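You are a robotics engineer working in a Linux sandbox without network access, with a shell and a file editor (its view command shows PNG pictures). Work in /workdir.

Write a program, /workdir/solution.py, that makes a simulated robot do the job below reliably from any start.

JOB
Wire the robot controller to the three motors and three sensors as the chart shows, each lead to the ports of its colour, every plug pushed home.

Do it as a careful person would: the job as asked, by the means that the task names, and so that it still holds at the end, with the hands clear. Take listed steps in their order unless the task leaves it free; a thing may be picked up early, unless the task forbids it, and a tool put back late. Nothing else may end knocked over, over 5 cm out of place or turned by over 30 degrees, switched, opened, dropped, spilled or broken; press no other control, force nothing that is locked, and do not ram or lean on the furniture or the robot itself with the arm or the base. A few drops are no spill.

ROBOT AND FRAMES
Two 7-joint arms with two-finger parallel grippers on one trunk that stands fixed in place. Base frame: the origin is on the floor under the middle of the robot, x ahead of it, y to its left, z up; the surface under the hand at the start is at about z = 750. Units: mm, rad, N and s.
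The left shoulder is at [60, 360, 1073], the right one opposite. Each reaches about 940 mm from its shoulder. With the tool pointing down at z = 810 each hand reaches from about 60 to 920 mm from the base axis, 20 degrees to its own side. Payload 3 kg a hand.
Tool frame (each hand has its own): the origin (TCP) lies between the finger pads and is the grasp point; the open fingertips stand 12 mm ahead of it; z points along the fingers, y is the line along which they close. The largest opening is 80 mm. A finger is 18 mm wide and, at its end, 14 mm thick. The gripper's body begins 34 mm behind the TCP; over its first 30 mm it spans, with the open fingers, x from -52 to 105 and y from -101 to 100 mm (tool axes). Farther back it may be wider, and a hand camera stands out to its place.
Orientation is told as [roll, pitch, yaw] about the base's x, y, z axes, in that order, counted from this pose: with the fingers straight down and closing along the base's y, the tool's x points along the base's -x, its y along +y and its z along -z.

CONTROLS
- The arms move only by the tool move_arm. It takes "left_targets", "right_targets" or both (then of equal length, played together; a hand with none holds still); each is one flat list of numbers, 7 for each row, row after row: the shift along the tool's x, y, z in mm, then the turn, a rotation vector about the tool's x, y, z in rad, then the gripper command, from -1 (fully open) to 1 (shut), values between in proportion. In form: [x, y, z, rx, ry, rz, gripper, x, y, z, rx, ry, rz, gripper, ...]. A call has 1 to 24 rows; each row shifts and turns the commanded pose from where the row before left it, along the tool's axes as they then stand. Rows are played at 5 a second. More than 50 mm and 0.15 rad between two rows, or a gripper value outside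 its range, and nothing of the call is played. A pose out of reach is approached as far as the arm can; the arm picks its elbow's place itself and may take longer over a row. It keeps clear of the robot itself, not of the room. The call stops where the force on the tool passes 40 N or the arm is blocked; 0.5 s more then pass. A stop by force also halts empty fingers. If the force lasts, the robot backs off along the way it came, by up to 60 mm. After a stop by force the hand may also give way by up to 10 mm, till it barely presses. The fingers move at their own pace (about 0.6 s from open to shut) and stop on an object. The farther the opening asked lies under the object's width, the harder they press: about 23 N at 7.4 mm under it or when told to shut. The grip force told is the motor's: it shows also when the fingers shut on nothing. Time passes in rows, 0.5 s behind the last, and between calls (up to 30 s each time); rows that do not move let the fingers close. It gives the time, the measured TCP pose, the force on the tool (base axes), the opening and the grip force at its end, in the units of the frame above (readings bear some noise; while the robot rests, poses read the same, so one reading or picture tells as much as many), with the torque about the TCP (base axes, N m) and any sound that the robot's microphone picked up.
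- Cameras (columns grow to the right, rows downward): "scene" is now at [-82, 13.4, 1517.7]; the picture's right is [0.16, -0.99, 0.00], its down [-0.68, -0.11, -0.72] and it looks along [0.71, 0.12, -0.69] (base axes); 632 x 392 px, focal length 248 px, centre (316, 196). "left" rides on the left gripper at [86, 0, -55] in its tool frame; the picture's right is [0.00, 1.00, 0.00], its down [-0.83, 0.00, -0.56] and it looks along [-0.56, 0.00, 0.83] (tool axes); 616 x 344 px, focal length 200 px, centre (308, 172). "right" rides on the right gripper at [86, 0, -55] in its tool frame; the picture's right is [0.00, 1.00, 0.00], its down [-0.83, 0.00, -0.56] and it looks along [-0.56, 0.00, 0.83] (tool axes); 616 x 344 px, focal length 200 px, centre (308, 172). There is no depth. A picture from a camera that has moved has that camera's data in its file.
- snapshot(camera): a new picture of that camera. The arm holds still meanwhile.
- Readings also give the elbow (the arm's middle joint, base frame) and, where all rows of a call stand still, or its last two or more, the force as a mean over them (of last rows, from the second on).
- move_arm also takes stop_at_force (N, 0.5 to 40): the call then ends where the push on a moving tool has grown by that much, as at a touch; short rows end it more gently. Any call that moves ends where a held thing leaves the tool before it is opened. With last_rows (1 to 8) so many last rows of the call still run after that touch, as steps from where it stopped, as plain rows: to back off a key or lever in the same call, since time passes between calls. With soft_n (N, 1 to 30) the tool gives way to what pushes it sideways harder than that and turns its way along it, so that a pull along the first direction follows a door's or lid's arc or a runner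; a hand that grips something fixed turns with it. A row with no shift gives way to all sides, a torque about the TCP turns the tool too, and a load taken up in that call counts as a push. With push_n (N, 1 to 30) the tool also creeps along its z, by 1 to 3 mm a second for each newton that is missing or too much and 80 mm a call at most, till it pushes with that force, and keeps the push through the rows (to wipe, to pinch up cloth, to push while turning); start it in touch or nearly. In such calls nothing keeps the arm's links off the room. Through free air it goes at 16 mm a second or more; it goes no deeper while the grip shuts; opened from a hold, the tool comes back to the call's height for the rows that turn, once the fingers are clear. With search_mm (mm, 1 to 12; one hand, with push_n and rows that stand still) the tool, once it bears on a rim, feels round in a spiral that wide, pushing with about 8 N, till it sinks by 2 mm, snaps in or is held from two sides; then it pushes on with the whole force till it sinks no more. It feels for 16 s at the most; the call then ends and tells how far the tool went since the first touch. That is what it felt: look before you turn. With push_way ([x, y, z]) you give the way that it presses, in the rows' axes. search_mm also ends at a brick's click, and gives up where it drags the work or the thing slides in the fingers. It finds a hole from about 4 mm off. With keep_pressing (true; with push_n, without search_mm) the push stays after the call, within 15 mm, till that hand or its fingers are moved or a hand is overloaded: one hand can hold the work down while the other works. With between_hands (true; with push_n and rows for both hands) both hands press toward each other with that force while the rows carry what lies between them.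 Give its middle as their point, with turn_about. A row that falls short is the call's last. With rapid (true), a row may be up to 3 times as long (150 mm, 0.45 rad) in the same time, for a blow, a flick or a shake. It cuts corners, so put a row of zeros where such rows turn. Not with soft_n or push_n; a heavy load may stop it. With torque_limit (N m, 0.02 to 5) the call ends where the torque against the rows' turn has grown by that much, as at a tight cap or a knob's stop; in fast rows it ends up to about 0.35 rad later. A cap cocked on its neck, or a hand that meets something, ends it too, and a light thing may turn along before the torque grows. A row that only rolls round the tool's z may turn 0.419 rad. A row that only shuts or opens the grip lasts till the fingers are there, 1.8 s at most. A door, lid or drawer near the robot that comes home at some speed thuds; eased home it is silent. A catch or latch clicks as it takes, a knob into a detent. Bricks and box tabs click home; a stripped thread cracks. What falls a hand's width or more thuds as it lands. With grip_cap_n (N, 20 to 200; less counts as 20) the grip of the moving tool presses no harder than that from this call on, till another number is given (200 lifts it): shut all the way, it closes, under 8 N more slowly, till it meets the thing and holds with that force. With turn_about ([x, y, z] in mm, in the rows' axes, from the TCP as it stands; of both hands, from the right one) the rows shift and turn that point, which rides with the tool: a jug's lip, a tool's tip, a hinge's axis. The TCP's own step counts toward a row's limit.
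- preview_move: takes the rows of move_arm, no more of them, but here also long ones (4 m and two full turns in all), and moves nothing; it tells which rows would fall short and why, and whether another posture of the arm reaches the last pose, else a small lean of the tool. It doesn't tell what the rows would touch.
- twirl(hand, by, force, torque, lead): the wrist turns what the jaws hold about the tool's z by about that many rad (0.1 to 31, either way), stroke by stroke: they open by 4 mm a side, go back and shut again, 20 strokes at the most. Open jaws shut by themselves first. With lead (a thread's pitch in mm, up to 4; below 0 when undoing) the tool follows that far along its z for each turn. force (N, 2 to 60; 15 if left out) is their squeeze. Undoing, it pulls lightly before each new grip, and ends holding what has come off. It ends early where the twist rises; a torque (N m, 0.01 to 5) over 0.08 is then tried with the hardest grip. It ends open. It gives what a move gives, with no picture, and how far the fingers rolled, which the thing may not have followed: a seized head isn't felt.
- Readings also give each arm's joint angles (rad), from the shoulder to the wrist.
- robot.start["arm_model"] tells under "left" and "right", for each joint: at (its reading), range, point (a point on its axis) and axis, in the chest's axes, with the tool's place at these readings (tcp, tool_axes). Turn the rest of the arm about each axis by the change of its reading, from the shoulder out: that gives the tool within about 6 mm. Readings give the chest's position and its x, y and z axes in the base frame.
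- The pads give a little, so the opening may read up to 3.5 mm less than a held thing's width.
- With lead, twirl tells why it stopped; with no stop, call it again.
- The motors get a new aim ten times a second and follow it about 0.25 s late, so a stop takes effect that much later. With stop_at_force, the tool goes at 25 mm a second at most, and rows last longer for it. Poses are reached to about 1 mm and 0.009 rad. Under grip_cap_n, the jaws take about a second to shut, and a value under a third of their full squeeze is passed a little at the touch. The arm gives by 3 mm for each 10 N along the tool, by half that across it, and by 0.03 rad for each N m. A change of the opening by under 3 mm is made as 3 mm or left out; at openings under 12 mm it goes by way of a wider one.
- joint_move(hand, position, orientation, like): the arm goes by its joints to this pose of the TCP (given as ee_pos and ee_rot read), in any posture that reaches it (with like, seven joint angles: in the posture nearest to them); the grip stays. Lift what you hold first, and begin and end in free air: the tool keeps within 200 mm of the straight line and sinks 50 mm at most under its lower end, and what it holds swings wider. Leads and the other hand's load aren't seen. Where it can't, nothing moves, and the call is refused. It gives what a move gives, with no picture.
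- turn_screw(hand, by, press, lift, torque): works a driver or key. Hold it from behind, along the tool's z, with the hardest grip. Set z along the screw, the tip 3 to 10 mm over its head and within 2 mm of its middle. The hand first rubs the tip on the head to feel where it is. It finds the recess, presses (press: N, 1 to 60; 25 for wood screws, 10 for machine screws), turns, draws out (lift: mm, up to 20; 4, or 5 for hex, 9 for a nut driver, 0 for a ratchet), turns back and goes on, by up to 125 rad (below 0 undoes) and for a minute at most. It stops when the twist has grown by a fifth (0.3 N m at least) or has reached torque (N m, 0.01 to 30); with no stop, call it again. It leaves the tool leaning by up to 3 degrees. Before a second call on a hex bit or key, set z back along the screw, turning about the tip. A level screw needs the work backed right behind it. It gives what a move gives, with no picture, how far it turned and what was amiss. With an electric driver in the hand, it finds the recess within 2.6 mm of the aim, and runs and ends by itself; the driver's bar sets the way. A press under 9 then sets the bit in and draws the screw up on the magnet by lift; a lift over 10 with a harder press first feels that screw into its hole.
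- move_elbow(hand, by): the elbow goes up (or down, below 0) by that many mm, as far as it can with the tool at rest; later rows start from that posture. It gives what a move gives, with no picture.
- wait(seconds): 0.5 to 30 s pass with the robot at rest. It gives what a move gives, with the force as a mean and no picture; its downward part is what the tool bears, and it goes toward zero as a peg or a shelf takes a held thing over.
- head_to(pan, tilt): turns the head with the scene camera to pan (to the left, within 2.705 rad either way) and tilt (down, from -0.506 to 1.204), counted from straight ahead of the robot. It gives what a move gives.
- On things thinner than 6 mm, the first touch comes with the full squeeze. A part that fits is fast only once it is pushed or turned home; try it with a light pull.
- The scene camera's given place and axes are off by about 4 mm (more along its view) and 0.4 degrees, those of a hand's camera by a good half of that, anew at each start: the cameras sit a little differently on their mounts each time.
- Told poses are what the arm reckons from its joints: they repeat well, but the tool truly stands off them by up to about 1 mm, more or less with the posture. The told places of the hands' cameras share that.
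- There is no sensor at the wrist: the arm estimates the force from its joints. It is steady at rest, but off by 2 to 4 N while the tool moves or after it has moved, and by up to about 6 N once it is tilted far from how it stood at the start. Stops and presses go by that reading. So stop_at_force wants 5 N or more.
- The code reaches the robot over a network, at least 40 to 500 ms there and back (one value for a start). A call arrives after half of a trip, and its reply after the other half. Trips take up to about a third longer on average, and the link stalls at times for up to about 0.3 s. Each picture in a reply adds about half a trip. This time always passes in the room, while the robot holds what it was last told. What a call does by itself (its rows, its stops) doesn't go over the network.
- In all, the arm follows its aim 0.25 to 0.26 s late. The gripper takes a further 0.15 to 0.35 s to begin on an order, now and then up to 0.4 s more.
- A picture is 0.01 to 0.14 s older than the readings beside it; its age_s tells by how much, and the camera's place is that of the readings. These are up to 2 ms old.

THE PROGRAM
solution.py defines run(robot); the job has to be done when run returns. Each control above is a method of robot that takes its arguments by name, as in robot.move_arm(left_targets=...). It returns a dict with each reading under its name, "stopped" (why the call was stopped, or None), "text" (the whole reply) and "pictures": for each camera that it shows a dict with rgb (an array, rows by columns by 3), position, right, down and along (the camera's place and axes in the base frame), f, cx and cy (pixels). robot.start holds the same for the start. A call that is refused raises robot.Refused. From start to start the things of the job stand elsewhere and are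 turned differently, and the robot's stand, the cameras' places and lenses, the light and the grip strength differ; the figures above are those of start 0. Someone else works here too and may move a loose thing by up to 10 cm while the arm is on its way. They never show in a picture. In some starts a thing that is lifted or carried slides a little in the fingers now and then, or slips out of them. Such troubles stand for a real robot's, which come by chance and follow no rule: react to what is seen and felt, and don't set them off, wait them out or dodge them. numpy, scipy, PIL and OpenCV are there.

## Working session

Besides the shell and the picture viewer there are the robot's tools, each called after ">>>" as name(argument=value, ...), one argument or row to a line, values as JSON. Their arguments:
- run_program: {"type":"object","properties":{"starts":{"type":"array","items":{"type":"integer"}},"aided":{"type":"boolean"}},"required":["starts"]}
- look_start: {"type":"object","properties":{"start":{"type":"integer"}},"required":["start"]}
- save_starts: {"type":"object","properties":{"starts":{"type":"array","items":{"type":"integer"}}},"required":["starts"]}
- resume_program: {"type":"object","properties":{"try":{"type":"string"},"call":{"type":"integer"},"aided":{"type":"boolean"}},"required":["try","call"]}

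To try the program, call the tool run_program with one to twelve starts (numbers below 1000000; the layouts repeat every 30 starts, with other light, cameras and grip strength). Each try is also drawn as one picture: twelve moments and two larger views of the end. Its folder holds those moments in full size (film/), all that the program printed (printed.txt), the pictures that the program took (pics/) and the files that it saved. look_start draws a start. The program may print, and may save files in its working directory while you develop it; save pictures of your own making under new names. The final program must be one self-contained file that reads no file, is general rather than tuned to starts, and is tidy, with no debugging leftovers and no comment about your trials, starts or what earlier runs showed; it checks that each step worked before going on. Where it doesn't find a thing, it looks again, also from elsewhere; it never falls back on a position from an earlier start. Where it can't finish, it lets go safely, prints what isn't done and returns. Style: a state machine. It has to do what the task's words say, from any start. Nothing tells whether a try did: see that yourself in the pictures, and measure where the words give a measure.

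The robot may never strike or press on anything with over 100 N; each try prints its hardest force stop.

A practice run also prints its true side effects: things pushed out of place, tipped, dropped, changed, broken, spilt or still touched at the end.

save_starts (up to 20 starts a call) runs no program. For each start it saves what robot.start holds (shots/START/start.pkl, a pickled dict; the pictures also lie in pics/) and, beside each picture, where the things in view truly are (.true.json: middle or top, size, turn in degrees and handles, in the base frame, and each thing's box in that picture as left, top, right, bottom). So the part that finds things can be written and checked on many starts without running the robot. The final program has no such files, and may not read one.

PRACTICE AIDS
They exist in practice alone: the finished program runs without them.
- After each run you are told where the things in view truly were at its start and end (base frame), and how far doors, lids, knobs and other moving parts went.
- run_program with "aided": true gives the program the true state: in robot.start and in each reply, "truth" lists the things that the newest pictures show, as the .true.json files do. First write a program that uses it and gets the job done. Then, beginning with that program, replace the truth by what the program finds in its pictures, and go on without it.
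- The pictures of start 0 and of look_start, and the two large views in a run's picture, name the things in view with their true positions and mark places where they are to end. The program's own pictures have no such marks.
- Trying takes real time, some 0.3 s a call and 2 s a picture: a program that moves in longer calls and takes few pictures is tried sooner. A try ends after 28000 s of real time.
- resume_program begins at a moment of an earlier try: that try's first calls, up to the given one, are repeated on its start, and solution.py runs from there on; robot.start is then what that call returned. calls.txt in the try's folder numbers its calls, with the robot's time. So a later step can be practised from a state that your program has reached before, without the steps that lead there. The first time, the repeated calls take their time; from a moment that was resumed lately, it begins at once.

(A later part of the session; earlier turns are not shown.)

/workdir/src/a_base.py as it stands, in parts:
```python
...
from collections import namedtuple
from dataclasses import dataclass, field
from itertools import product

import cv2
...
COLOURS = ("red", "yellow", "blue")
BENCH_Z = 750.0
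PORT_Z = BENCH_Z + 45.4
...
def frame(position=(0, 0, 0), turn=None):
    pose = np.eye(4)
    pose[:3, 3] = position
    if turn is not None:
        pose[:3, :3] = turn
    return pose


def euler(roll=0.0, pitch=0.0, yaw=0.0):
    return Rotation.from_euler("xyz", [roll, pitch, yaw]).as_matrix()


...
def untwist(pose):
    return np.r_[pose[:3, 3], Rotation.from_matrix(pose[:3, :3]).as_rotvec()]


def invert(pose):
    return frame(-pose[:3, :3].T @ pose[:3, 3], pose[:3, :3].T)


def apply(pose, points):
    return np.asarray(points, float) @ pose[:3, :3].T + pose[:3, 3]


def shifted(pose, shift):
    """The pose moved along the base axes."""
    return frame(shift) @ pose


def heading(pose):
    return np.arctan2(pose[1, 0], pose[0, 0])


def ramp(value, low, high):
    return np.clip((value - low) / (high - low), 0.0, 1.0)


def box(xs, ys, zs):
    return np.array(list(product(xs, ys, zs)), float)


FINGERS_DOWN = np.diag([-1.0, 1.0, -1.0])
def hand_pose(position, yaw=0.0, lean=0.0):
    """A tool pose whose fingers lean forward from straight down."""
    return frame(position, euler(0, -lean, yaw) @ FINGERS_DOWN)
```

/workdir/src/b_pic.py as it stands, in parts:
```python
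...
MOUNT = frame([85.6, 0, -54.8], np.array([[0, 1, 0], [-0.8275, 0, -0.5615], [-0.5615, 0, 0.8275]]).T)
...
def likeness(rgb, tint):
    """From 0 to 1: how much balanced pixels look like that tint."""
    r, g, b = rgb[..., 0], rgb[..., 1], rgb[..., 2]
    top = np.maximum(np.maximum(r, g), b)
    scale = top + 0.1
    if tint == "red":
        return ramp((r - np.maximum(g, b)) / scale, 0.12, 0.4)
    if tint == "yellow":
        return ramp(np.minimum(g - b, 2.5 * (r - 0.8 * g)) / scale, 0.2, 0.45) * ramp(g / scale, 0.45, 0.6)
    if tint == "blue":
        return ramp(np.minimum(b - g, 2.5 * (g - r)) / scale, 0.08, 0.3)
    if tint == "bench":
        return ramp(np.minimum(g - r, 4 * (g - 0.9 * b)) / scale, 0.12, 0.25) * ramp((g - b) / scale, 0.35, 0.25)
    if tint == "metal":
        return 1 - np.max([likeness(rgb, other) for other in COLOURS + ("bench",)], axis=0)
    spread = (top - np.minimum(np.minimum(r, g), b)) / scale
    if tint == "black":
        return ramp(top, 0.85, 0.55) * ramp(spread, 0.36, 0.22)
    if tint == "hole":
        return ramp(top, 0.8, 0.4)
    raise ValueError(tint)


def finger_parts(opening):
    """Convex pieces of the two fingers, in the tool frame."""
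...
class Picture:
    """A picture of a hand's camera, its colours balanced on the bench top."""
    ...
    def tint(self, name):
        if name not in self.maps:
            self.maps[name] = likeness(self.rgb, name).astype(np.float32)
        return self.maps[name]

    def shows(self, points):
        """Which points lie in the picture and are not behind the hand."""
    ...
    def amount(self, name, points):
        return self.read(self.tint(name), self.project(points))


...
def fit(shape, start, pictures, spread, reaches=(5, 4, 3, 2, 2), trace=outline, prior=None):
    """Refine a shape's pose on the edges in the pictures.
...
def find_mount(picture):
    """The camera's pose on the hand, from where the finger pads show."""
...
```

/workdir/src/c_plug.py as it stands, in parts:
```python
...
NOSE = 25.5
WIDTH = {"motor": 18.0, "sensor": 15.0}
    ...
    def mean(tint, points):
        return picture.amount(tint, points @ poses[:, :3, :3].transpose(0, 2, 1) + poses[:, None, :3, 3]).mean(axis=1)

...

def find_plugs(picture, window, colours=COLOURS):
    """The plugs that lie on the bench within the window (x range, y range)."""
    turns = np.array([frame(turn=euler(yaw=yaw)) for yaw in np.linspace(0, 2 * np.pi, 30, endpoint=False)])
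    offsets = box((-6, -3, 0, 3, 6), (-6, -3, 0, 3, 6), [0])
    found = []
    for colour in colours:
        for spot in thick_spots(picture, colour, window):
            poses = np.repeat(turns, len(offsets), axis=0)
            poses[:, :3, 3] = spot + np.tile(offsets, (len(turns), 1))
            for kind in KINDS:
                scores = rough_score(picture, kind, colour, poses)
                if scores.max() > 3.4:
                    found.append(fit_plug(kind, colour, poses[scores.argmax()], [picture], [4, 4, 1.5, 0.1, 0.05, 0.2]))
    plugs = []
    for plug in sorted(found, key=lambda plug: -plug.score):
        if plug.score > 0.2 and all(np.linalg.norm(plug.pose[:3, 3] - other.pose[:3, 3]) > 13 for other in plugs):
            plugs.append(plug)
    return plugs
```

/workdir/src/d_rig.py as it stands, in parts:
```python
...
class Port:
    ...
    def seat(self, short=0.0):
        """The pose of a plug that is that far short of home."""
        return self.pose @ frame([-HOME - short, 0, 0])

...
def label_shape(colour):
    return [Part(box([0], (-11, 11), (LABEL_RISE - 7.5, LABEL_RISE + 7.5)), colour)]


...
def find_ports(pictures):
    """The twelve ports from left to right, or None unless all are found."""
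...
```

```bash
cd /workdir && python - <<'E'
s=open('src/b_pic.py').read()
s=s.replace('''    if tint == "metal":
        return 1 - np.max([likeness(rgb, other) for other in COLOURS + ("bench",)], axis=0)
''','''    if tint == "lead":
        return np.max([likeness(rgb, colour) for colour in COLOURS], axis=0)
    if tint == "metal":
        return 1 - np.maximum(likeness(rgb, "lead"), likeness(rgb, "bench"))
''')
s=s.replace('''    spread = (top - np.minimum(np.minimum(r, g), b)) / scale
    if tint == "black":
        return ramp(top, 0.85, 0.55) * ramp(spread, 0.36, 0.22)
    if tint == "hole":
        return ramp(top, 0.8, 0.4)
    raise ValueError(tint)
''','''    spread = (top - np.minimum(np.minimum(r, g), b)) / scale
    return ramp(top, 0.85, 0.55) * ramp(spread, 0.36, 0.22)
''').replace('''look like that tint."""''','''look like that tint (a colour, bench, lead, metal or black)."""''')
open('src/b_pic.py','w').write(s)
s=open('src/a_base.py').read()
s=s.replace("from dataclasses import dataclass, field\n","from dataclasses import dataclass\nfrom enum import Enum, auto\n")
open('src/a_base.py','w').write(s)
E
cat >> src/c_plug.py <<'E'


def gather_plugs(pictures, window):
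    """The plugs found in any of the pictures, each fitted to all the pictures that show it."""
    found = sorted((plug for picture in pictures for plug in find_plugs(picture, window)), key=lambda plug: -plug.score)
    plugs, tried = [], []
    for plug in found:
        if any(other[:2] == plug[:2] and np.linalg.norm((other.pose - plug.pose)[:3, 3]) < 8 for other in tried):
            continue
        tried.append(plug)
        views = sorted(pictures, key=lambda picture: np.linalg.norm(picture.place - plug.pose[:3, 3]))[:2]
        plugs.append(fit_plug(plug.kind, plug.colour, plug.pose, views, [4, 4, 3, 0.15, 0.1, 0.15]))
    return distinct(plugs, 0.25)
E
python - <<'E'
s=open('/workdir/src/c_plug.py').read()
old=s[s.index('    plugs = []\n    for plug in sorted(found'):s.index('def gather_plugs')]
s=s.replace(old,'    return distinct(found, 0.2)\n\n\n')
s=s.replace('def find_plugs(','''def distinct(plugs, least):
    """The plugs of at least that score, and of those at one place only the best."""
    kept = []
    for plug in sorted(plugs, key=lambda plug: -plug.score):
        if plug.score > least and all(np.linalg.norm((plug.pose - other.pose)[:3, 3]) > 13 for other in kept):
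            kept.append(plug)
    return kept


def find_plugs(''')
open('/workdir/src/c_plug.py','w').write(s)
E
cat > src/e_arm.py <<'E'


# ---------------------------------------------------------------- arms

SHOULDER = np.array([60.0, 360.0, 1073.0])
SHUT, WIDE = 0.0, 80.0


class Arm:
    """One arm with its gripper and camera."""

    def __init__(self, robot, side):
        self.robot, self.side = robot, side
        self.sign = 1 if side == "left" else -1
        self.mount = MOUNT
        self.parked = False
        self.read(robot.start)
        self.asked = WIDE

    def read(self, reply):
        self.pose = frame(reply[f"{self.side}_ee_pos"], euler(*reply[f"{self.side}_ee_rot"]) @ FINGERS_DOWN)
        self.force = np.array(reply[f"{self.side}_contact_force"], float)
        self.opening = reply[f"{self.side}_width"]
        self.stopped = reply["stopped"]
        self.heard = " ".join(line for line in reply["text"].splitlines() if line.startswith("heard"))

    def margin(self, pose):
        """How far the wrist would stay within the arm's reach."""
        reach = pose[:3, 3] - 207 * pose[:3, 2] - SHOULDER * [1, self.sign, 1]
        along = reach @ pose[:3, 2]
        return 719 - np.hypot(along, np.sqrt(reach @ reach - along ** 2) - 88)

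    def play(self, rows, **options):
        for first in range(0, len(rows), 24):
            targets = [float(value) for row in rows[first:first + 24] for value in (*row, 1 - self.asked / 40)]
            self.read(self.robot.move_arm(**{f"{self.side}_targets": targets}, **options))
            if self.stopped:
                return False
        return True

    def move(self, *poses, opening=None, step=45.0, touch=None):
        """Go straight through the poses; True if nothing stopped the hand. touch: the force that stops it."""
        self.asked = self.asked if opening is None else opening
        self.parked = False
        rows, here = [], self.pose
        for pose in poses:
            shift, turn = (pose - here)[:3, 3], untwist(invert(here) @ pose)[3:]
            count = int(max(1, np.ceil(np.linalg.norm(shift) / step), np.ceil(np.linalg.norm(turn) / 0.12)))
            for done in range(count):
                axes = here[:3, :3] @ Rotation.from_rotvec(turn * done / count).as_matrix()
                rows.append(np.r_[shift @ axes, turn] / count)
            here = pose
        return self.play(rows, **({} if touch is None else {"stop_at_force": touch}))

    def grip(self, opening):
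        self.asked = opening
        self.play([np.zeros(6)] * 2)

    def miss(self, pose):
        return np.linalg.norm((self.pose - pose)[:3, 3])

    def above(self, height):
        """The present pose, raised to that height if it is lower."""
        return shifted(self.pose, [0, 0, max(0.0, height - self.pose[2, 3])])

    def look(self):
        return Picture(self.robot.snapshot(camera=self.side)["pictures"][self.side], self.mount, self.opening)

    def park(self):
        if not self.parked:
            self.move(self.above(BENCH_Z + 170), hand_pose([450, 480 * self.sign, BENCH_Z + 280]))
            self.parked = True
E
cat > src/f_plan.py <<'E'


# ---------------------------------------------------------------- choosing a grasp

LEAN = np.radians(18)
RIG_HEIGHT = 100.0
HAND_HULL = np.vstack([box(np.linspace(-20, 20, 9), np.linspace(-100, 100, 41), [-34]),
                       box((-52, -40, -28), (-15, 0, 15), [-47])])
Grasp = namedtuple("Grasp", "cost arm pose opening")


def grasp_pose(point, yaw, lean):
    """The hand over a point on the bench, its fingertips just clear of the top."""
    return hand_pose([point[0], point[1], BENCH_Z + 1.2 + 9 * np.sin(lean) + 12 * np.cos(lean)], yaw, lean)


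def clutter(pictures, points):
    """From 0 to 1 for each point: every picture that shows it has a lead there."""
    amounts = np.array([np.where(picture.shows(points), picture.amount("lead", points), 2.0) for picture in pictures])
    return np.where(amounts.min(axis=0) > 1, 0.0, amounts.min(axis=0))


def rig_clearance(pose, opening, ports):
    """The least gap between the hand and the rig with the plugs that are in it."""
    points = apply(invert(ports[0].pose) @ pose, np.vstack([HAND_HULL] + finger_parts(opening)))
    span = apply(invert(ports[0].pose), ports[-1].pose[:3, 3])[1]
    beyond = np.max([-points[:, 0], points[:, 1] - 40, span - 40 - points[:, 1],
                     points[:, 2] + PORT_Z - BENCH_Z - RIG_HEIGHT], axis=0)
    gap = beyond.min()
    for port in ports:
        if port.wired:
            offset = points - apply(invert(ports[0].pose), port.pose[:3, 3])
            for length, radius in ((29, 10), (45, 4)):
                nearest = np.clip(offset[:, :1], -length, 0) * [1, 0, 0]
                gap = min(gap, np.linalg.norm(offset - nearest, axis=1).min() - radius)
    return gap


def crowding(pose, width, opening, pictures, others):
    """How much lies where the fingers come down and close: about 1 for a cable across one of them."""
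    ground = frame([*pose[:2, 3], BENCH_Z], euler(yaw=heading(pose @ frame(turn=FINGERS_DOWN))))
    across = np.arange(width / 2 + 2.5, opening / 2 + 15.5, 1.5)
    points = apply(ground, box(np.arange(-6, 13, 2.0), np.r_[-across, across], np.arange(2.5, 48, 3.0)))
    filled = clutter(pictures, points)
    for other in others:
        local = apply(invert(other.pose), points)
        filled = np.maximum(filled, (np.abs(local[:, 0]) < NOSE) & (np.hypot(local[:, 1], local[:, 2]) < np.where(
            np.abs(local[:, 0] - 1.5) < 14, WIDTH[other.kind] / 2 + 0.5, 5)))
    return filled.reshape(-1, 16).max(axis=1).sum() * 3.0 / 90


def plug_grasp(plug, port, arms, ports, pictures, others):
    """The best way to take the plug to the port, if there is one."""
    options = []
    for back, extra in product((2, 5, 8), (12, 8, 5)):
        opening = WIDTH[plug.kind] + extra
        point = apply(plug.pose, [-back, 0, 0])
        crowd = crowding(grasp_pose(point, heading(plug.pose), LEAN), WIDTH[plug.kind], opening, pictures, others)
        for lean in np.radians([18, 22, 25]):
            pose = grasp_pose(point, heading(plug.pose), lean)
            if rig_clearance(pose, opening, ports) < 3:
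                continue
            pushed = port.seat(-6) @ invert(frame(plug.pose[:3, 3], euler(yaw=heading(plug.pose)))) @ pose
            for arm in arms:
                margin = min(arm.margin(pose), arm.margin(pushed))
                if margin > 6:
                    cost = crowd + 0.02 * (back - 2) + 0.02 * (12 - extra) + (lean - LEAN) + 0.3 * ramp(margin, 40, 6)
                    options.append(Grasp(cost, arm, pose, opening))
    return min(options, key=lambda grasp: grasp.cost, default=None)
E
cat > src/g_job.py <<'E'


# ---------------------------------------------------------------- the job

class State(Enum):
    CALIBRATE = auto()
    FIND_RIG = auto()
    SURVEY = auto()
    GRASP = auto()
    CARRY = auto()
    INSERT = auto()
    RELEASE = auto()
    PUT_DOWN = auto()
    FINISH = auto()
    DONE = auto()


HOVER = 55.0
TRAVEL_Z = BENCH_Z + 130


class Wiring:
    """The state machine: each state is a method that returns the next state."""

    def __init__(self, robot):
        self.robot = robot
        self.arms = [Arm(robot, "left"), Arm(robot, "right")]
        self.ports = []
        self.pictures, self.plugs = [], []
        self.plug = self.port = self.plan = self.arm = self.held = None
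        self.rounds = 0

    def run(self):
        state = State.CALIBRATE
        while state is not State.DONE:
            state = getattr(self, state.name.lower())()

    def use(self, arm):
        """Make this the working arm, with the other out of its way."""
        for other in self.arms:
            if other is not arm:
                other.park()
        self.arm = arm
        return arm

    def look_from(self, arm, pose):
        self.use(arm).move(arm.above(TRAVEL_Z), pose, opening=WIDE)
        return arm.look()

    def window(self):
        xs, ys = np.array([port.pose[:2, 3] for port in self.ports]).T
        return (xs.mean() - 420, xs.mean() - 10), (ys.min() - 260, ys.max() + 260)

    def calibrate(self):
        for arm in self.arms:
            found = find_mount(Picture(self.robot.start["pictures"][arm.side], MOUNT, arm.opening))
            arm.mount = found.pose
        return State.FIND_RIG

    def find_rig(self):
        pictures = []
        for x, ys in ((570, (330, 90)), (610, (210, -20, 450)), (520, (270, 30))):
            for arm, y in product(self.arms, ys):
                pictures.append(self.look_from(arm, hand_pose([x, y * arm.sign, BENCH_Z + 190], 0, np.radians(25))))
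            self.ports = find_ports(pictures) or []
            if self.ports:
                return State.SURVEY
        return State.FINISH

    def survey(self):
        self.rounds += 1
        waiting = [port for port in self.ports if not port.wired]
        if not waiting or self.rounds > 20:
            return State.FINISH
        kind = waiting[0].kind
        half = [port for port in self.ports if port.kind == kind]
        arm = self.arms[0 if half[0] is self.ports[0] else 1]
        self.pictures = []
        for y in np.linspace(half[0].pose[1, 3], half[-1].pose[1, 3], 3):
            pose = hand_pose([half[0].pose[0, 3] - 150, y, BENCH_Z + 175], 0, np.radians(-5))
            while arm.margin(pose) < 20:
                pose = shifted(pose, [-5, 10 * arm.sign, 0])
            self.pictures.append(self.look_from(arm, pose))
        self.plugs = gather_plugs(self.pictures, self.window())
        options = []
        for colour in COLOURS:
            free = [port for port in waiting if (port.kind, port.colour) == (kind, colour)]
            ends = [plug for plug in self.plugs if plug[:2] == (kind, colour)][:len(free)]
            for plug, port in zip(sorted(ends, key=lambda plug: -plug.pose[1, 3]), free):
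                grasp = plug_grasp(plug, port, self.arms, self.ports, self.pictures, [p for p in self.plugs if p is not plug])
                if grasp:
                    order = 0.0 if len(free) == 1 else 0.3 + 0.15 * port.on_controller
                    options.append((grasp.cost + order + 0.5 * port.misses, plug, port, grasp))
        if not options:
            for port in waiting:
                if port.kind == kind:
                    port.wired = True
            return State.SURVEY
        _, self.plug, self.port, self.plan = min(options, key=lambda option: option[0])
        return State.GRASP

    def grasp(self):
        arm, plug = self.use(self.plan.arm), self.plug
        self.port.misses += 1
        arm.move(arm.above(TRAVEL_Z), shifted(self.plan.pose, [0, 0, 110]), shifted(self.plan.pose, [0, 0, HOVER]), opening=self.plan.opening + 10)
        picture = arm.look()
        seen = fit_plug(plug.kind, plug.colour, plug.pose, [picture], [2, 3, 1.5, 0.1, 0.05, 0.1], (7, 5, 4, 3, 2))
        if seen.score < 0.25:
            return State.SURVEY
        plan = plug_grasp(seen, self.port, [arm], self.ports, self.pictures + [picture], [p for p in self.plugs if p is not plug])
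        if not plan:
            return State.SURVEY
        self.plug, self.plan = seen, plan
        arm.move(shifted(plan.pose, [0, 0, HOVER - 10]), opening=plan.opening)
        arm.move(plan.pose, step=5, touch=8)
        if arm.pose[2, 3] - plan.pose[2, 3] < 6:
            arm.grip(SHUT)
            if -1.6 < arm.opening - WIDTH[plug.kind] < 0.6:
                self.held = invert(plan.pose) @ frame(seen.pose[:3, 3] + (plan.pose - arm.pose)[:3, 3], euler(yaw=heading(seen.pose)))
                return State.CARRY
            arm.grip(plan.opening)
        arm.move(shifted(arm.pose, [0, 0, HOVER]), step=15)
        return State.SURVEY

    def carry(self):
        arm, port = self.arm, self.port
        entry = port.seat(42) @ invert(self.held)
        height = entry[2, 3] + 18
        back = max(0.0, arm.pose[0, 3] - entry[0, 3] + 10)
        low = shifted(arm.pose, [-back, 0, 4])
        if not arm.move(low, shifted(low, [0, 0, height - low[2, 3]]), shifted(entry, [0, 0, 18]), entry, port.seat(26) @ invert(self.held), step=20, touch=14):
            return State.PUT_DOWN
        return State.INSERT

    def sight(self):
        """Look at the held plug and the port; gives the port's pose as this arm sees it, or None."""
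        arm, port = self.arm, self.port
        picture = arm.look()
        plug = fit_plug(port.kind, port.colour, picture.tool @ self.held, [picture], [4, 0.5, 3, 0.02, 0.1, 0.01], (7, 6, 5, 4, 3, 2, 2))
        label = fit(label_shape(port.colour), port.pose, [picture], [2, 3, 2, 1e-4, 1e-4, 1e-4], (7, 5, 3, 2))
        if plug.score < 0.3 or label.support < 0.4:
            return None
        self.held = invert(picture.tool) @ plug.pose
        return arm.pose @ invert(picture.tool) @ label.pose

    def insert(self):
        arm, port = self.arm, self.port
        for _ in range(3):
            for _ in range(4):
                target = self.sight()
                if target is None:
                    return State.PUT_DOWN
                ready = target @ frame([-NOSE - 4, 0, 0]) @ invert(self.held)
                error = untwist(invert(ready @ self.held) @ arm.pose @ self.held)
                if abs(error[0]) < 3 and np.hypot(*error[1:3]) < 0.7 and np.linalg.norm(error[3:]) < 0.025:
                    break
                arm.move(ready, step=4, touch=10)
            arm.move(target @ frame([-HOME + 8, 0, 0]) @ invert(self.held), step=1.0, touch=20)
            if "snap" in arm.heard:
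                return State.RELEASE
            arm.move(target @ frame([-NOSE - 8, 0, 0]) @ invert(self.held), step=4)
        return State.PUT_DOWN

    def release(self):
        arm, port = self.arm, self.port
        way = port.pose[:3, 0]
        for _ in range(3):
            push = -arm.force @ way
            if push < 4:
                break
            arm.move(shifted(arm.pose, -way * push / 4))
        arm.grip(arm.opening + 3.5)
        arm.move(shifted(arm.pose, [0, 0, 22]), shifted(arm.pose, -20 * way + [0, 0, 60]), step=8)
        port.wired = True
        return State.SURVEY

    def put_down(self):
        arm = self.arm
        spot = min(arm.pose[0, 3], self.port.pose[0, 3] - 110)
        arm.move(shifted(arm.pose, [spot - arm.pose[0, 3], 0, 0]), step=10, touch=14)
        arm.move(shifted(arm.pose, [0, 0, self.plan.pose[2, 3] + 1 - arm.pose[2, 3]]), step=10, touch=8)
        arm.grip(arm.opening + 8)
        arm.move(shifted(arm.pose, [0, 0, HOVER]), step=15)
        return State.SURVEY

    def finish(self):
        for arm in self.arms:
            arm.park()
        return State.DONE


def run(robot):
    Wiring(robot).run()
E
cat > dbg.py <<'E'


# ======== dev only
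import pickle as _pk, functools as _ft
np.set_printoptions(precision=1, suppress=True, linewidth=220)
LOG = open("log.txt", "w")
def log(*a):
    print(*a, file=LOG); LOG.flush()
def ps(p):
    e = np.degrees(Rotation.from_matrix(p[:3, :3]).as_euler("xyz"))
    return f"({p[0,3]:.1f},{p[1,3]:.1f},{p[2,3]:.1f}|r{e[0]:.0f} p{e[1]:.0f} y{e[2]:.0f})"
def hs(p): return ps(p @ frame(turn=FINGERS_DOWN))
CALL = [0]; LAST = {}; SHOTS = []
_play = Arm.play
def play(self, rows, **o):
    ok = _play(self, rows, **o); CALL[0] += (len(rows) + 23) // 24
    log(f"     {self.side[0]} {len(rows)}r {o.get('stop_at_force','')} ->", hs(self.pose), "F", self.force, "w", self.opening, "t", LAST.get("time"), self.heard, (self.stopped or "")[:75], LAST.get("extra", ""))
    return ok
Arm.play = play
_read = Arm.read
def read(self, reply):
    _read(self, reply); LAST["time"] = reply["time"]
    LAST["extra"] = " | ".join(l[:110] for l in reply["text"].splitlines() if not l.startswith(("left_", "right_", "left joints", "right joints", "chest", "head pan", "time", "heard", "stopped")))
Arm.read = read
def look(self):
    r = self.robot.snapshot(camera=self.side); CALL[0] += 1
    shot = r["pictures"][self.side]
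    p = Picture(shot, self.mount, self.opening); p.n = len(SHOTS); p.truth = r.get("truth")
    SHOTS.append(1)
    _pk.dump(dict(shot=shot, mount=self.mount, opening=self.opening, truth=p.truth), open(f"p{p.n:03d}.pkl", "wb"))
    log(f"     pic {p.n}")
    return p
Arm.look = look
_fp = fit_plug
QUIET = [0]
def fit_plug(kind, colour, start, pictures, *a, **k):
    r = _fp(kind, colour, start, pictures, *a, **k)
    if not QUIET[0]: log(f"     fit {colour} {kind} {ps(r.pose)} score {r.score:.2f} moved", untwist(invert(start) @ r.pose)[:3])
    return r
def _quiet(f):
    def g(*a, **k):
        QUIET[0] += 1
        try: return f(*a, **k)
        finally: QUIET[0] -= 1
    return g
find_plugs = _quiet(find_plugs)
_gp = _quiet(gather_plugs)
def gather_plugs(*a, **k):
    r = _gp(*a, **k)
    for p in sorted(r, key=lambda p: -p.pose[1, 3]): log(f"   plug {p.colour} {p.kind} {ps(p.pose)} {p.score:.2f}")
    return r
_pg = plug_grasp
def plug_grasp(plug, port, *a, **k):
    g = _pg(plug, port, *a, **k)
    log(f"   option {plug.pose[:2,3]} -> {port}:", g and f"{g.cost:.2f} {g.arm.side} {hs(g.pose)} open {g.opening}")
    return g
SEQ = []
def _wrap(name):
    f = getattr(Wiring, name)
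    def g(self):
        log(f"{name.upper()} call {CALL[0]} t {LAST.get('time')}", self.port if name not in ("survey", "finish") else "")
        r = f(self)
        if name == "find_rig": log("  ports", [(p.colour[0] + p.kind[0], p.pose[:2, 3].round(1).tolist()) for p in self.ports])
        SEQ.append(name[:2] + (f"[{self.port.colour[0]}{self.port.kind[0]}{'C' if self.port.on_controller else 'D'}]" if name == "grasp" else ""))
        return r
    setattr(Wiring, name, g)
for _s in State:
    if _s is not State.DONE: _wrap(_s.name.lower())
_sight = Wiring.sight
def sight(self):
    t = _sight(self)
    if t is not None:
        e = untwist(invert(t) @ self.arm.pose @ self.held @ frame([NOSE, 0, 0]))
        log("     sight nose", e[:3], "deg", np.degrees(e[3:]), "port", t[:3, 3], "held", ps(frame(turn=euler(0, -LEAN, 0) @ FINGERS_DOWN) @ self.held))
    return t
Wiring.sight = sight
_run = run
def run(robot):
    try: _run(robot)
    finally:
        s = " ".join(SEQ).replace(" ca in re", "+").replace("su ", "")
        log(s); print(s)
E
cat > build.sh <<'E'
#!/bin/bash
# build.sh [dev|final] [extra files]
cd /workdir
if [ "$1" = final ]; then cat src/*.py > solution.py; else shift; cat src/*.py dbg.py "$@" > solution.py; fi
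python -m py_compile solution.py && wc -l solution.py
E
chmod +x build.sh; ./build.sh dev
```

```text
920 solution.py
```

>>> run_program(
  starts=[0,1,2],
  aided=true,
)

```text
start 0: the program ran to its end; ended at 532 s after 283 calls; force stops 2, the hardest at 40 N; side effects: none; picture: runs/012_start0/film.png
truly, at the start (base frame, mm): red motor lead middle [607.0, 486.0, 753.0]; red motor plug middle [732.0, 463.0, 757.0], turned -111.0 degrees; red motor plug middle [717.0, 422.0, 757.0], turned -111.0 degrees; yellow motor lead middle [563.0, 355.0, 753.0]; yellow motor plug middle [685.0, 322.0, 757.0], turned -115.0 degrees; yellow motor plug middle [667.0, 282.0, 757.0], turned -115.0 degrees; blue motor lead middle [557.0, 213.0, 753.0]; blue motor plug middle [680.0, 180.0, 757.0], turned -115.0 degrees; blue motor plug middle [661.0, 140.0, 757.0], turned -115.0 degrees; red sensor lead middle [618.0, 26.0, 753.0]; red sensor plug middle [731.0, 85.0, 757.0], turned -73.0 degrees; red sensor plug middle [744.0, 43.0, 757.0], turned -73.0 degrees; yellow sensor lead middle [577.0, -117.0, 756.0]; yellow sensor plug middle [688.0, -56.0, 758.0], turned -66.0 degrees; yellow sensor plug middle [701.0, -93.0, 758.0], turned -70.0 degrees; blue sensor lead middle [579.0, -112.0, 754.0]
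truly, at the end (base frame, mm): red motor lead middle [642.0, 221.0, 766.0]; red motor plug middle [707.0, 361.0, 758.0], turned -39.0 degrees; red motor plug middle [780.0, 191.0, 795.0], turned -90.0 degrees; yellow motor lead middle [638.0, 213.0, 763.0]; yellow motor plug middle [713.0, 339.0, 757.0], turned -53.0 degrees; yellow motor plug middle [780.0, 157.0, 795.0], turned -90.0 degrees; blue motor lead middle [645.0, 149.0, 766.0]; blue motor plug middle [729.0, 263.0, 757.0], turned -48.0 degrees; blue motor plug middle [780.0, 122.0, 795.0], turned -89.0 degrees; red sensor lead middle [618.0, 26.0, 753.0]; red sensor plug middle [731.0, 85.0, 757.0], turned -73.0 degrees; red sensor plug middle [744.0, 43.0, 757.0], turned -73.0 degrees; yellow sensor lead middle [577.0, -117.0, 756.0]; yellow sensor plug middle [688.0, -56.0, 758.0], turned -66.0 degrees; yellow sensor plug middle [701.0, -93.0, 758.0], turned -70.0 degrees; blue sensor lead middle [579.0, -112.0, 754.0]
ca fi gr[bmD] ca pu gr[bmC]+ gr[bmD] ca in pu gr[rmC]+ gr[ymC]+ gr[rmD] gr[ymD] gr[rmD] gr[ymD] gr[ymD] gr[rmD] gr[ymD] gr[rmD] gr[ymD] gr[rmD] gr[ymD] gr[rmD] gr[ymD] gr[rmD] gr[ymD] fi

start 1: the program ran to its end; ended at 598 s after 261 calls; force stops 0; side effects: none; picture: runs/012_start1/film.png
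truly, at the start (base frame, mm): red motor lead middle [588.0, 371.0, 753.0]; red motor plug middle [713.0, 352.0, 757.0], turned -109.0 degrees; red motor plug middle [699.0, 310.0, 757.0], turned -109.0 degrees; yellow motor lead middle [572.0, 292.0, 753.0]; yellow motor plug middle [692.0, 251.0, 757.0], turned -119.0 degrees; yellow motor plug middle [670.0, 212.0, 757.0], turned -119.0 degrees; blue motor lead middle [613.0, 193.0, 753.0]; blue motor plug middle [740.0, 171.0, 757.0], turned -117.0 degrees; blue motor plug middle [720.0, 131.0, 757.0], turned -117.0 degrees; red sensor lead middle [598.0, 46.0, 753.0]; red sensor plug middle [722.0, 77.0, 757.0], turned -85.0 degrees; red sensor plug middle [725.0, 34.0, 757.0], turned -85.0 degrees; yellow sensor lead middle [595.0, -94.0, 753.0]; yellow sensor plug middle [709.0, -36.0, 757.0], turned -73.0 degrees; yellow sensor plug middle [722.0, -78.0, 757.0], turned -73.0 degrees; blue sensor lead middle [613.0, -247.0, 753.0]
truly, at the end (base frame, mm): red motor lead middle [661.0, 255.0, 776.0]; red motor plug middle [724.0, 108.0, 763.0], turned 177.0 degrees; yellow motor lead middle [669.0, 204.0, 773.0]; yellow motor plug middle [778.0, 108.0, 794.0], turned -93.0 degrees; blue motor lead middle [666.0, 166.0, 774.0]; blue motor plug middle [780.0, 246.0, 795.0], turned -90.0 degrees; blue motor plug middle [780.0, 73.0, 795.0], turned -90.0 degrees; red sensor lead middle [673.0, -84.0, 778.0]; red sensor plug middle [780.0, 39.0, 795.0], turned -90.0 degrees; yellow sensor lead middle [661.0, -68.0, 772.0]; yellow sensor plug middle [780.0, 5.0, 795.0], turned -90.0 degrees; yellow sensor plug middle [780.0, -134.0, 795.0], turned -90.0 degrees; blue sensor lead middle [642.0, -270.0, 763.0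]; blue sensor plug middle [740.0, -190.0, 757.0], turned -71.0 degrees
ca fi gr[rmD]+ gr[rmC]+ gr[ymD]+ gr[bmD]+ gr[ymC] gr[ymC]+ gr[bmC]+ gr[rsD]+ gr[rsC]+ gr[ysD]+ gr[ysC]+ gr[bsD]+ fi

start 2: the program ran to its end; ended at 431 s after 233 calls; force stops 0; side effects: none; picture: runs/012_start2/film.png
truly, at the start (base frame, mm): red motor lead middle [525.0, 314.0, 754.0]; red motor plug middle [654.0, 339.0, 757.0], turned -92.0 degrees; red motor plug middle [646.0, 292.0, 758.0], turned -86.0 degrees; yellow motor lead middle [558.0, 252.0, 754.0]; yellow motor plug middle [682.0, 234.0, 757.0], turned -108.0 degrees; yellow motor plug middle [671.0, 191.0, 757.0], turned -110.0 degrees; blue motor lead middle [571.0, 5.0, 757.0]; blue motor plug middle [670.0, 87.0, 757.0], turned -57.0 degrees; blue motor plug middle [686.0, 51.0, 759.0], turned -57.0 degrees; red sensor lead middle [529.0, -55.0, 755.0]; red sensor plug middle [643.0, 8.0, 758.0], turned -70.0 degrees; red sensor plug middle [657.0, -48.0, 758.0], turned -76.0 degrees; yellow sensor lead middle [621.0, -37.0, 754.0]; yellow sensor plug middle [748.0, -46.0, 757.0], turned -106.0 degrees; yellow sensor plug middle [737.0, -88.0, 757.0], turned -105.0 degrees; blue sensor lead middle [564.0, -279.0, 753.0]
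truly, at the end (base frame, mm): red motor lead middle [676.0, 267.0, 772.0]; red motor plug middle [780.0, 396.0, 795.0], turned -90.0 degrees; red motor plug middle [780.0, 141.0, 794.0], turned -90.0 degrees; yellow motor lead middle [668.0, 212.0, 771.0]; yellow motor plug middle [780.0, 320.0, 794.0], turned -89.0 degrees; yellow motor plug middle [780.0, 107.0, 795.0], turned -90.0 degrees; blue motor lead middle [673.0, 149.0, 766.0]; blue motor plug middle [780.0, 245.0, 795.0], turned -90.0 degrees; blue motor plug middle [775.0, 13.0, 757.0], turned -141.0 degrees; red sensor lead middle [674.0, -81.0, 773.0]; red sensor plug middle [780.0, 39.0, 794.0], turned -91.0 degrees; yellow sensor lead middle [682.0, 31.0, 770.0]; yellow sensor plug middle [752.0, -73.0, 762.0], turned -146.0 degrees; yellow sensor plug middle [714.0, -91.0, 759.0], turned -157.0 degrees; blue sensor lead middle [676.0, -156.0, 774.0]; blue sensor plug middle [780.0, -29.0, 795.0], turned -90.0 degrees
ca fi gr[ymD]+ gr[ymC]+ gr[rmD]+ gr[rmC]+ gr[bmD]+ gr[bsD]+ gr[bsC]+ gr[rsD] gr[rsD] gr[rsD]+ gr[rsC]+ fi
```

```bash
cd /workdir && sed -n 1,135p runs/012_start0/log.txt | cut -c1-210
```

```text
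CALIBRATE call 0 t 0.0 None
FIND_RIG call 0 t 0.0 None
     r 10r  -> (450.3,-479.6,1029.5|r0 p-0 y-0) F [ 1.2 -0.1 -0.3] w 80.0 t 3.1   
     l 6r  -> (570.4,330.2,940.1|r0 p-25 y0) F [2.  1.2 2. ] w 80.0 t 5.2   
     pic 0
     l 7r  -> (569.0,89.7,939.6|r0 p-25 y-0) F [1.1 1.4 3.5] w 80.0 t 7.8   
     pic 1
     l 11r  -> (450.7,480.4,1028.7|r-0 p0 y0) F [0.4 0.6 1.6] w 80.0 t 11.1   
     r 6r  -> (569.7,-330.2,939.4|r-0 p-25 y0) F [ 0.2 -0.1  0.2] w 80.0 t 13.1   
     pic 2
     r 7r  -> (569.8,-90.3,941.3|r0 p-25 y0) F [-0.1 -0.9 -0.1] w 80.0 t 15.7   
     pic 3
  ports [('rm', [793.8, 447.0]), ('ym', [794.1, 371.6]), ('bm', [794.3, 296.7]), ('rm', [794.7, 191.7]), ('ym', [794.8, 157.8]), ('bm', [794.9, 123.8]), ('rs', [795.0, 89.6]), ('ys', [795.2, 55.6]), ('bs', [795
SURVEY call 10 t 15.7 
     r 11r  -> (448.8,-479.9,1028.1|r1 p-1 y0) F [-0.8  0.5  0.1] w 80.0 t 19.7   
     l 6r  -> (643.7,447.4,925.5|r-0 p5 y0) F [-0.7  1.3  0.6] w 80.0 t 21.6   
     pic 4
     l 5r  -> (642.9,284.7,925.5|r0 p5 y-0) F [0.5 0.5 0.5] w 80.0 t 23.8   
     pic 5
     l 5r  -> (644.0,125.1,924.6|r0 p5 y0) F [ 2.5 -1.1  0.3] w 80.0 t 25.9   
     pic 6
   plug red motor (730.3,464.9,757.1|r0 p2 y-18) 0.61
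   plug red motor (714.6,423.5,757.8|r-1 p3 y-19) 0.70
   plug yellow motor (683.3,323.7,758.3|r-1 p1 y-25) 0.55
   plug yellow motor (665.0,284.3,757.3|r3 p1 y-24) 0.68
   plug blue motor (678.5,181.3,757.0|r-0 p2 y-24) 0.65
   plug blue motor (659.8,141.5,757.0|r2 p2 y-25) 0.63
   plug red sensor (729.9,86.2,756.9|r-2 p-0 y19) 0.65
   plug red sensor (743.3,44.0,756.7|r-1 p-0 y18) 0.67
   plug yellow sensor (687.5,-54.7,757.0|r1 p1 y24) 0.58
   plug yellow sensor (700.4,-91.6,757.7|r-0 p2 y21) 0.60
   plug blue sensor (699.8,-147.7,756.6|r-1 p1 y-28) 0.65
   plug blue sensor (680.4,-188.2,756.1|r-1 p2 y-26) 0.64
   option [730.3 464.9] -> red motor lead at the motor: 1.23 left (728.4,465.5,765.4|r0 p-18 y-18) open 30.0
   option [714.6 423.5] -> red motor lead at the controller: 0.39 left (712.7,424.1,765.4|r-0 p-18 y-19) open 26.0
   option [683.3 323.7] -> yellow motor lead at the motor: 0.33 left (681.5,324.6,765.4|r0 p-18 y-25) open 30.0
   option [665.  284.3] -> yellow motor lead at the controller: 0.28 left (663.2,285.2,765.4|r0 p-18 y-24) open 30.0
   option [678.5 181.3] -> blue motor lead at the motor: 0.12 left (676.7,182.1,765.4|r0 p-18 y-24) open 30.0
   option [659.8 141.5] -> blue motor lead at the controller: 0.15 left (658.0,142.3,765.4|r0 p-18 y-25) open 30.0
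GRASP call 17 t 25.9 blue motor lead at the motor
     l 8r  -> (676.5,181.7,820.3|r-0 p-18 y-24) F [ 0.4 -0.1  1.4] w 40.1 t 31.4   
     pic 7
     fit blue motor (678.5,180.8,757.2|r-0 p1 y-25) score 0.78 moved [ 0.2 -0.4  0.2]
   option [678.5 180.8] -> blue motor lead at the motor: 0.00 left (676.7,181.7,765.4|r0 p-18 y-25) open 30.0
     l 1r  -> (676.3,181.1,810.3|r0 p-18 y-25) F [2.5 0.1 1.6] w 30.0 t 33.3   
     l 9r 8 -> (677.0,181.9,766.1|r0 p-18 y-25) F [ 2.2 -2.2  1.1] w 30.0 t 35.8   
     l 2r  -> (676.9,182.0,766.2|r0 p-18 y-25) F [ 2.6 -1.9  0.9] w 17.5 t 37.4   
CARRY call 22 t 37.4 blue motor lead at the motor
     l 13r 14 -> (734.8,296.4,816.8|r-0 p-18 y0) F [ 2.9 -0.3  0.3] w 0.0 t 45.6  stopped in row 12 (left hand): the held thing left the tool; the commanded  
PUT_DOWN call 23 t 45.6 blue motor lead at the motor
     l 6r 14 -> (684.1,296.7,816.5|r-0 p-18 y0) F [ 3.4 -1.7  0.1] w 0.0 t 48.4   
     l 6r 8 -> (684.3,296.9,778.7|r-0 p-18 y0) F [2.3 1.4 2.6] w 0.0 t 51.0  stopped in row 6 (left hand): the force on the tool changed by as much as w 
     l 2r  -> (684.4,296.2,778.9|r-0 p-18 y0) F [2.2 1.5 2.6] w 8.0 t 52.6   
     l 4r  -> (683.5,296.3,833.5|r-0 p-18 y0) F [ 2.9  0.6 -1.6] w 8.0 t 54.1   
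SURVEY call 27 t 54.1 
     l 6r  -> (645.1,446.0,924.4|r-0 p5 y0) F [ 0.5 -1.7  0.1] w 80.0 t 56.8   
     pic 8
     l 5r  -> (642.8,287.4,925.5|r0 p5 y0) F [ 0.9 -0.8  0.3] w 80.0 t 59.6   
     pic 9
     l 5r  -> (643.2,122.4,924.0|r0 p5 y-0) F [-0.2 -0.5  1.8] w 80.0 t 61.9   
     pic 10
   plug red motor (730.1,464.3,757.3|r1 p2 y-18) 0.66
   plug red motor (714.5,423.3,757.8|r-1 p3 y-19) 0.69
   plug yellow motor (682.9,323.7,758.6|r-2 p2 y-24) 0.57
   plug yellow motor (664.4,283.2,758.8|r3 p2 y-25) 0.60
   plug blue motor (737.5,274.9,757.5|r3 p1 y-17) 0.57
   plug blue motor (661.2,140.3,757.5|r-1 p2 y-41) 0.64
   plug red sensor (729.5,85.9,757.0|r-1 p-0 y18) 0.68
   plug red sensor (742.9,44.2,757.0|r0 p-1 y19) 0.65
   plug yellow sensor (687.3,-54.5,757.4|r2 p-2 y26) 0.60
   plug yellow sensor (700.1,-91.1,758.0|r-1 p2 y22) 0.64
   plug blue sensor (699.9,-147.5,756.7|r-2 p1 y-28) 0.66
   plug blue sensor (680.5,-188.2,756.2|r-1 p1 y-26) 0.65
   option [730.1 464.3] -> red motor lead at the motor: 1.21 left (728.2,464.9,765.4|r-0 p-18 y-18) open 30.0
   option [714.5 423.3] -> red motor lead at the controller: 0.43 left (712.6,423.9,765.4|r0 p-18 y-19) open 23.0
   option [682.9 323.7] -> yellow motor lead at the motor: 1.26 left (681.1,324.5,765.4|r-0 p-18 y-24) open 23.0
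   option [664.4 283.2] -> yellow motor lead at the controller: 1.32 left (662.6,284.0,765.4|r0 p-18 y-25) open 23.0
   option [737.5 274.9] -> blue motor lead at the motor: 0.11 left (735.6,275.5,765.4|r0 p-18 y-17) open 30.0
   option [661.2 140.3] -> blue motor lead at the controller: 0.08 left (659.7,141.6,765.4|r0 p-18 y-41) open 30.0
GRASP call 33 t 61.9 blue motor lead at the controller
     l 10r  -> (659.3,141.6,820.6|r-0 p-18 y-41) F [ 0.2 -0.8  1.5] w 40.1 t 68.5   
     pic 11
     fit blue motor (661.5,140.0,757.1|r0 p1 y-42) score 0.80 moved [ 0.4  0.  -0.4]
   option [661.5 140. ] -> blue motor lead at the controller: 0.00 left (660.1,141.3,765.4|r0 p-18 y-42) open 30.0
     l 1r  -> (660.1,141.6,810.7|r0 p-18 y-42) F [ 1.1  0.1 -0.2] w 30.0 t 70.4   
     l 10r 8 -> (660.7,141.3,765.1|r0 p-18 y-42) F [ 2.7 -1.   0.6] w 30.0 t 73.2   
     l 2r  -> (660.5,141.1,765.0|r0 p-18 y-42) F [ 2.9 -1.3  0.5] w 17.5 t 74.7   
CARRY call 38 t 74.7 blue motor lead at the controller
     l 13r 14 -> (751.1,124.2,803.5|r-0 p-18 y-0) F [0.5 0.4 0.7] w 17.5 t 82.2   
INSERT call 39 t 82.2 blue motor lead at the controller
     pic 12
     fit blue motor (752.0,124.2,795.9|r0 p0 y-0) score 0.87 moved [-1.4  0.1  0.2]
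     sight nose [-16.3   0.1   1.5] deg [ 0.1  0.3 -0.4] port [793.1 124.  794.2] held (0.1,-0.0,-7.7|r0 p1 y-0)
     l 4r 10 -> (763.3,123.7,801.3|r-0 p-18 y0) F [2.2 0.  3.4] w 17.5 t 84.1   
     pic 13
     fit blue motor (764.0,123.8,794.2|r0 p1 y0) score 0.85 moved [ 0. -0. -0.]
     sight nose [-4.4 -0.1 -0.4] deg [ 0.2  0.7 -0.1] port [793.4 123.7 793.6] held (0.2,-0.1,-7.7|r0 p1 y-0)
     l 22r 20 -> (777.3,123.5,802.2|r-0 p-19 y0) F [0.5 1.3 0.5] w 17.5 t 89.7 heard: snap stopped in row 22 (left hand): the force on the tool changed by as much as  
RELEASE call 43 t 89.7 blue motor lead at the controller
     l 2r  -> (777.9,124.0,801.8|r-0 p-19 y1) F [ 2.2 -0.8  1.7] w 21.5 t 91.3   
     l 9r  -> (757.9,124.0,861.5|r-0 p-19 y1) F [ 1.2 -1.2  2.9] w 21.5 t 93.8   
SURVEY call 45 t 93.8 
     l 9r  -> (643.8,448.3,923.5|r-0 p5 y0) F [0.5 0.3 1.7] w 80.0 t 96.5   
     pic 14
     l 5r  -> (644.0,284.7,925.9|r0 p5 y0) F [ 1.5 -1.3 -0.7] w 80.0 t 98.6   
     pic 15
     l 5r  -> (643.0,124.1,924.7|r0 p5 y-0) F [ 0.3 -1.2  1.5] w 80.0 t 100.8   
     pic 16
   plug red motor (730.1,464.8,757.1|r-1 p2 y-19) 0.67
   plug red motor (714.6,423.4,757.7|r-2 p3 y-19) 0.69
   plug yellow motor (683.2,323.7,758.2|r-3 p0 y-25) 0.62
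   plug blue motor (737.3,311.8,758.1|r-1 p2 y10) 0.54
   plug yellow motor (661.9,268.0,757.7|r0 p1 y-29) 0.70
   plug red sensor (728.9,86.5,757.7|r-1 p0 y17) 0.63
   plug red sensor (742.3,44.8,757.7|r-2 p-0 y18) 0.60
   plug yellow sensor (686.7,-53.9,757.6|r0 p1 y24) 0.61
   plug yellow sensor (699.4,-89.8,758.9|r0 p2 y22) 0.60
   plug blue sensor (699.3,-146.8,756.7|r-1 p2 y-29) 0.64
   plug blue sensor (680.2,-187.3,756.5|r-0 p1 y-26) 0.61
   option [730.1 464.8] -> red motor lead at the motor: 1.25 left (728.2,465.4,765.4|r0 p-18 y-19) open 30.0
   option [714.6 423.4] -> red motor lead at the controller: 0.35 left (712.7,424.1,765.4|r-0 p-18 y-19) open 23.0
   option [683.2 323.7] -> yellow motor lead at the motor: 2.02 left (676.0,327.1,765.4|r-0 p-18 y-25) open 23.0
   option [661.9 268. ] -> yellow motor lead at the controller: 0.45 left (660.1,269.0,765.4|r-0 p-18 y-29) open 23.0
   option [737.3 311.8] -> blue motor lead at the motor: 0.05 left (735.4,311.5,765.4|r0 p-18 y10) open 30.0
GRASP call 51 t 100.8 blue motor lead at the motor
     l 8r  -> (735.9,312.1,820.5|r-0 p-18 y10) F [ 1.2 -0.5  1.1] w 40.1 t 106.5   
     pic 17
     fit blue motor (737.1,311.1,758.6|r-1 p4 y10) score 0.78 moved [-0.4 -0.6  0.4]
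   option [737.1 311.1] -> blue motor lead at the motor: 0.02 left (735.1,310.8,765.4|r0 p-18 y10) open 30.0
     l 1r  -> (734.6,310.0,809.7|r-0 p-18 y10) F [ 2.7  0.8 -1.2] w 30.0 t 108.6   
     l 9r 8 -> (734.3,310.4,765.1|r-0 p-18 y10) F [2.  0.3 1.8] w 30.0 t 111.1   
     l 2r  -> (734.4,310.7,765.4|r-0 p-18 y10) F [ 1.8 -0.5  1.6] w 17.5 t 112.7   
CARRY call 56 t 112.7 blue motor lead at the motor
     l 8r 14 -> (749.4,296.2,802.8|r0 p-18 y0) F [0.4 1.5 1.9] w 17.5 t 118.0   
INSERT call 57 t 118.0 blue motor lead at the motor
```

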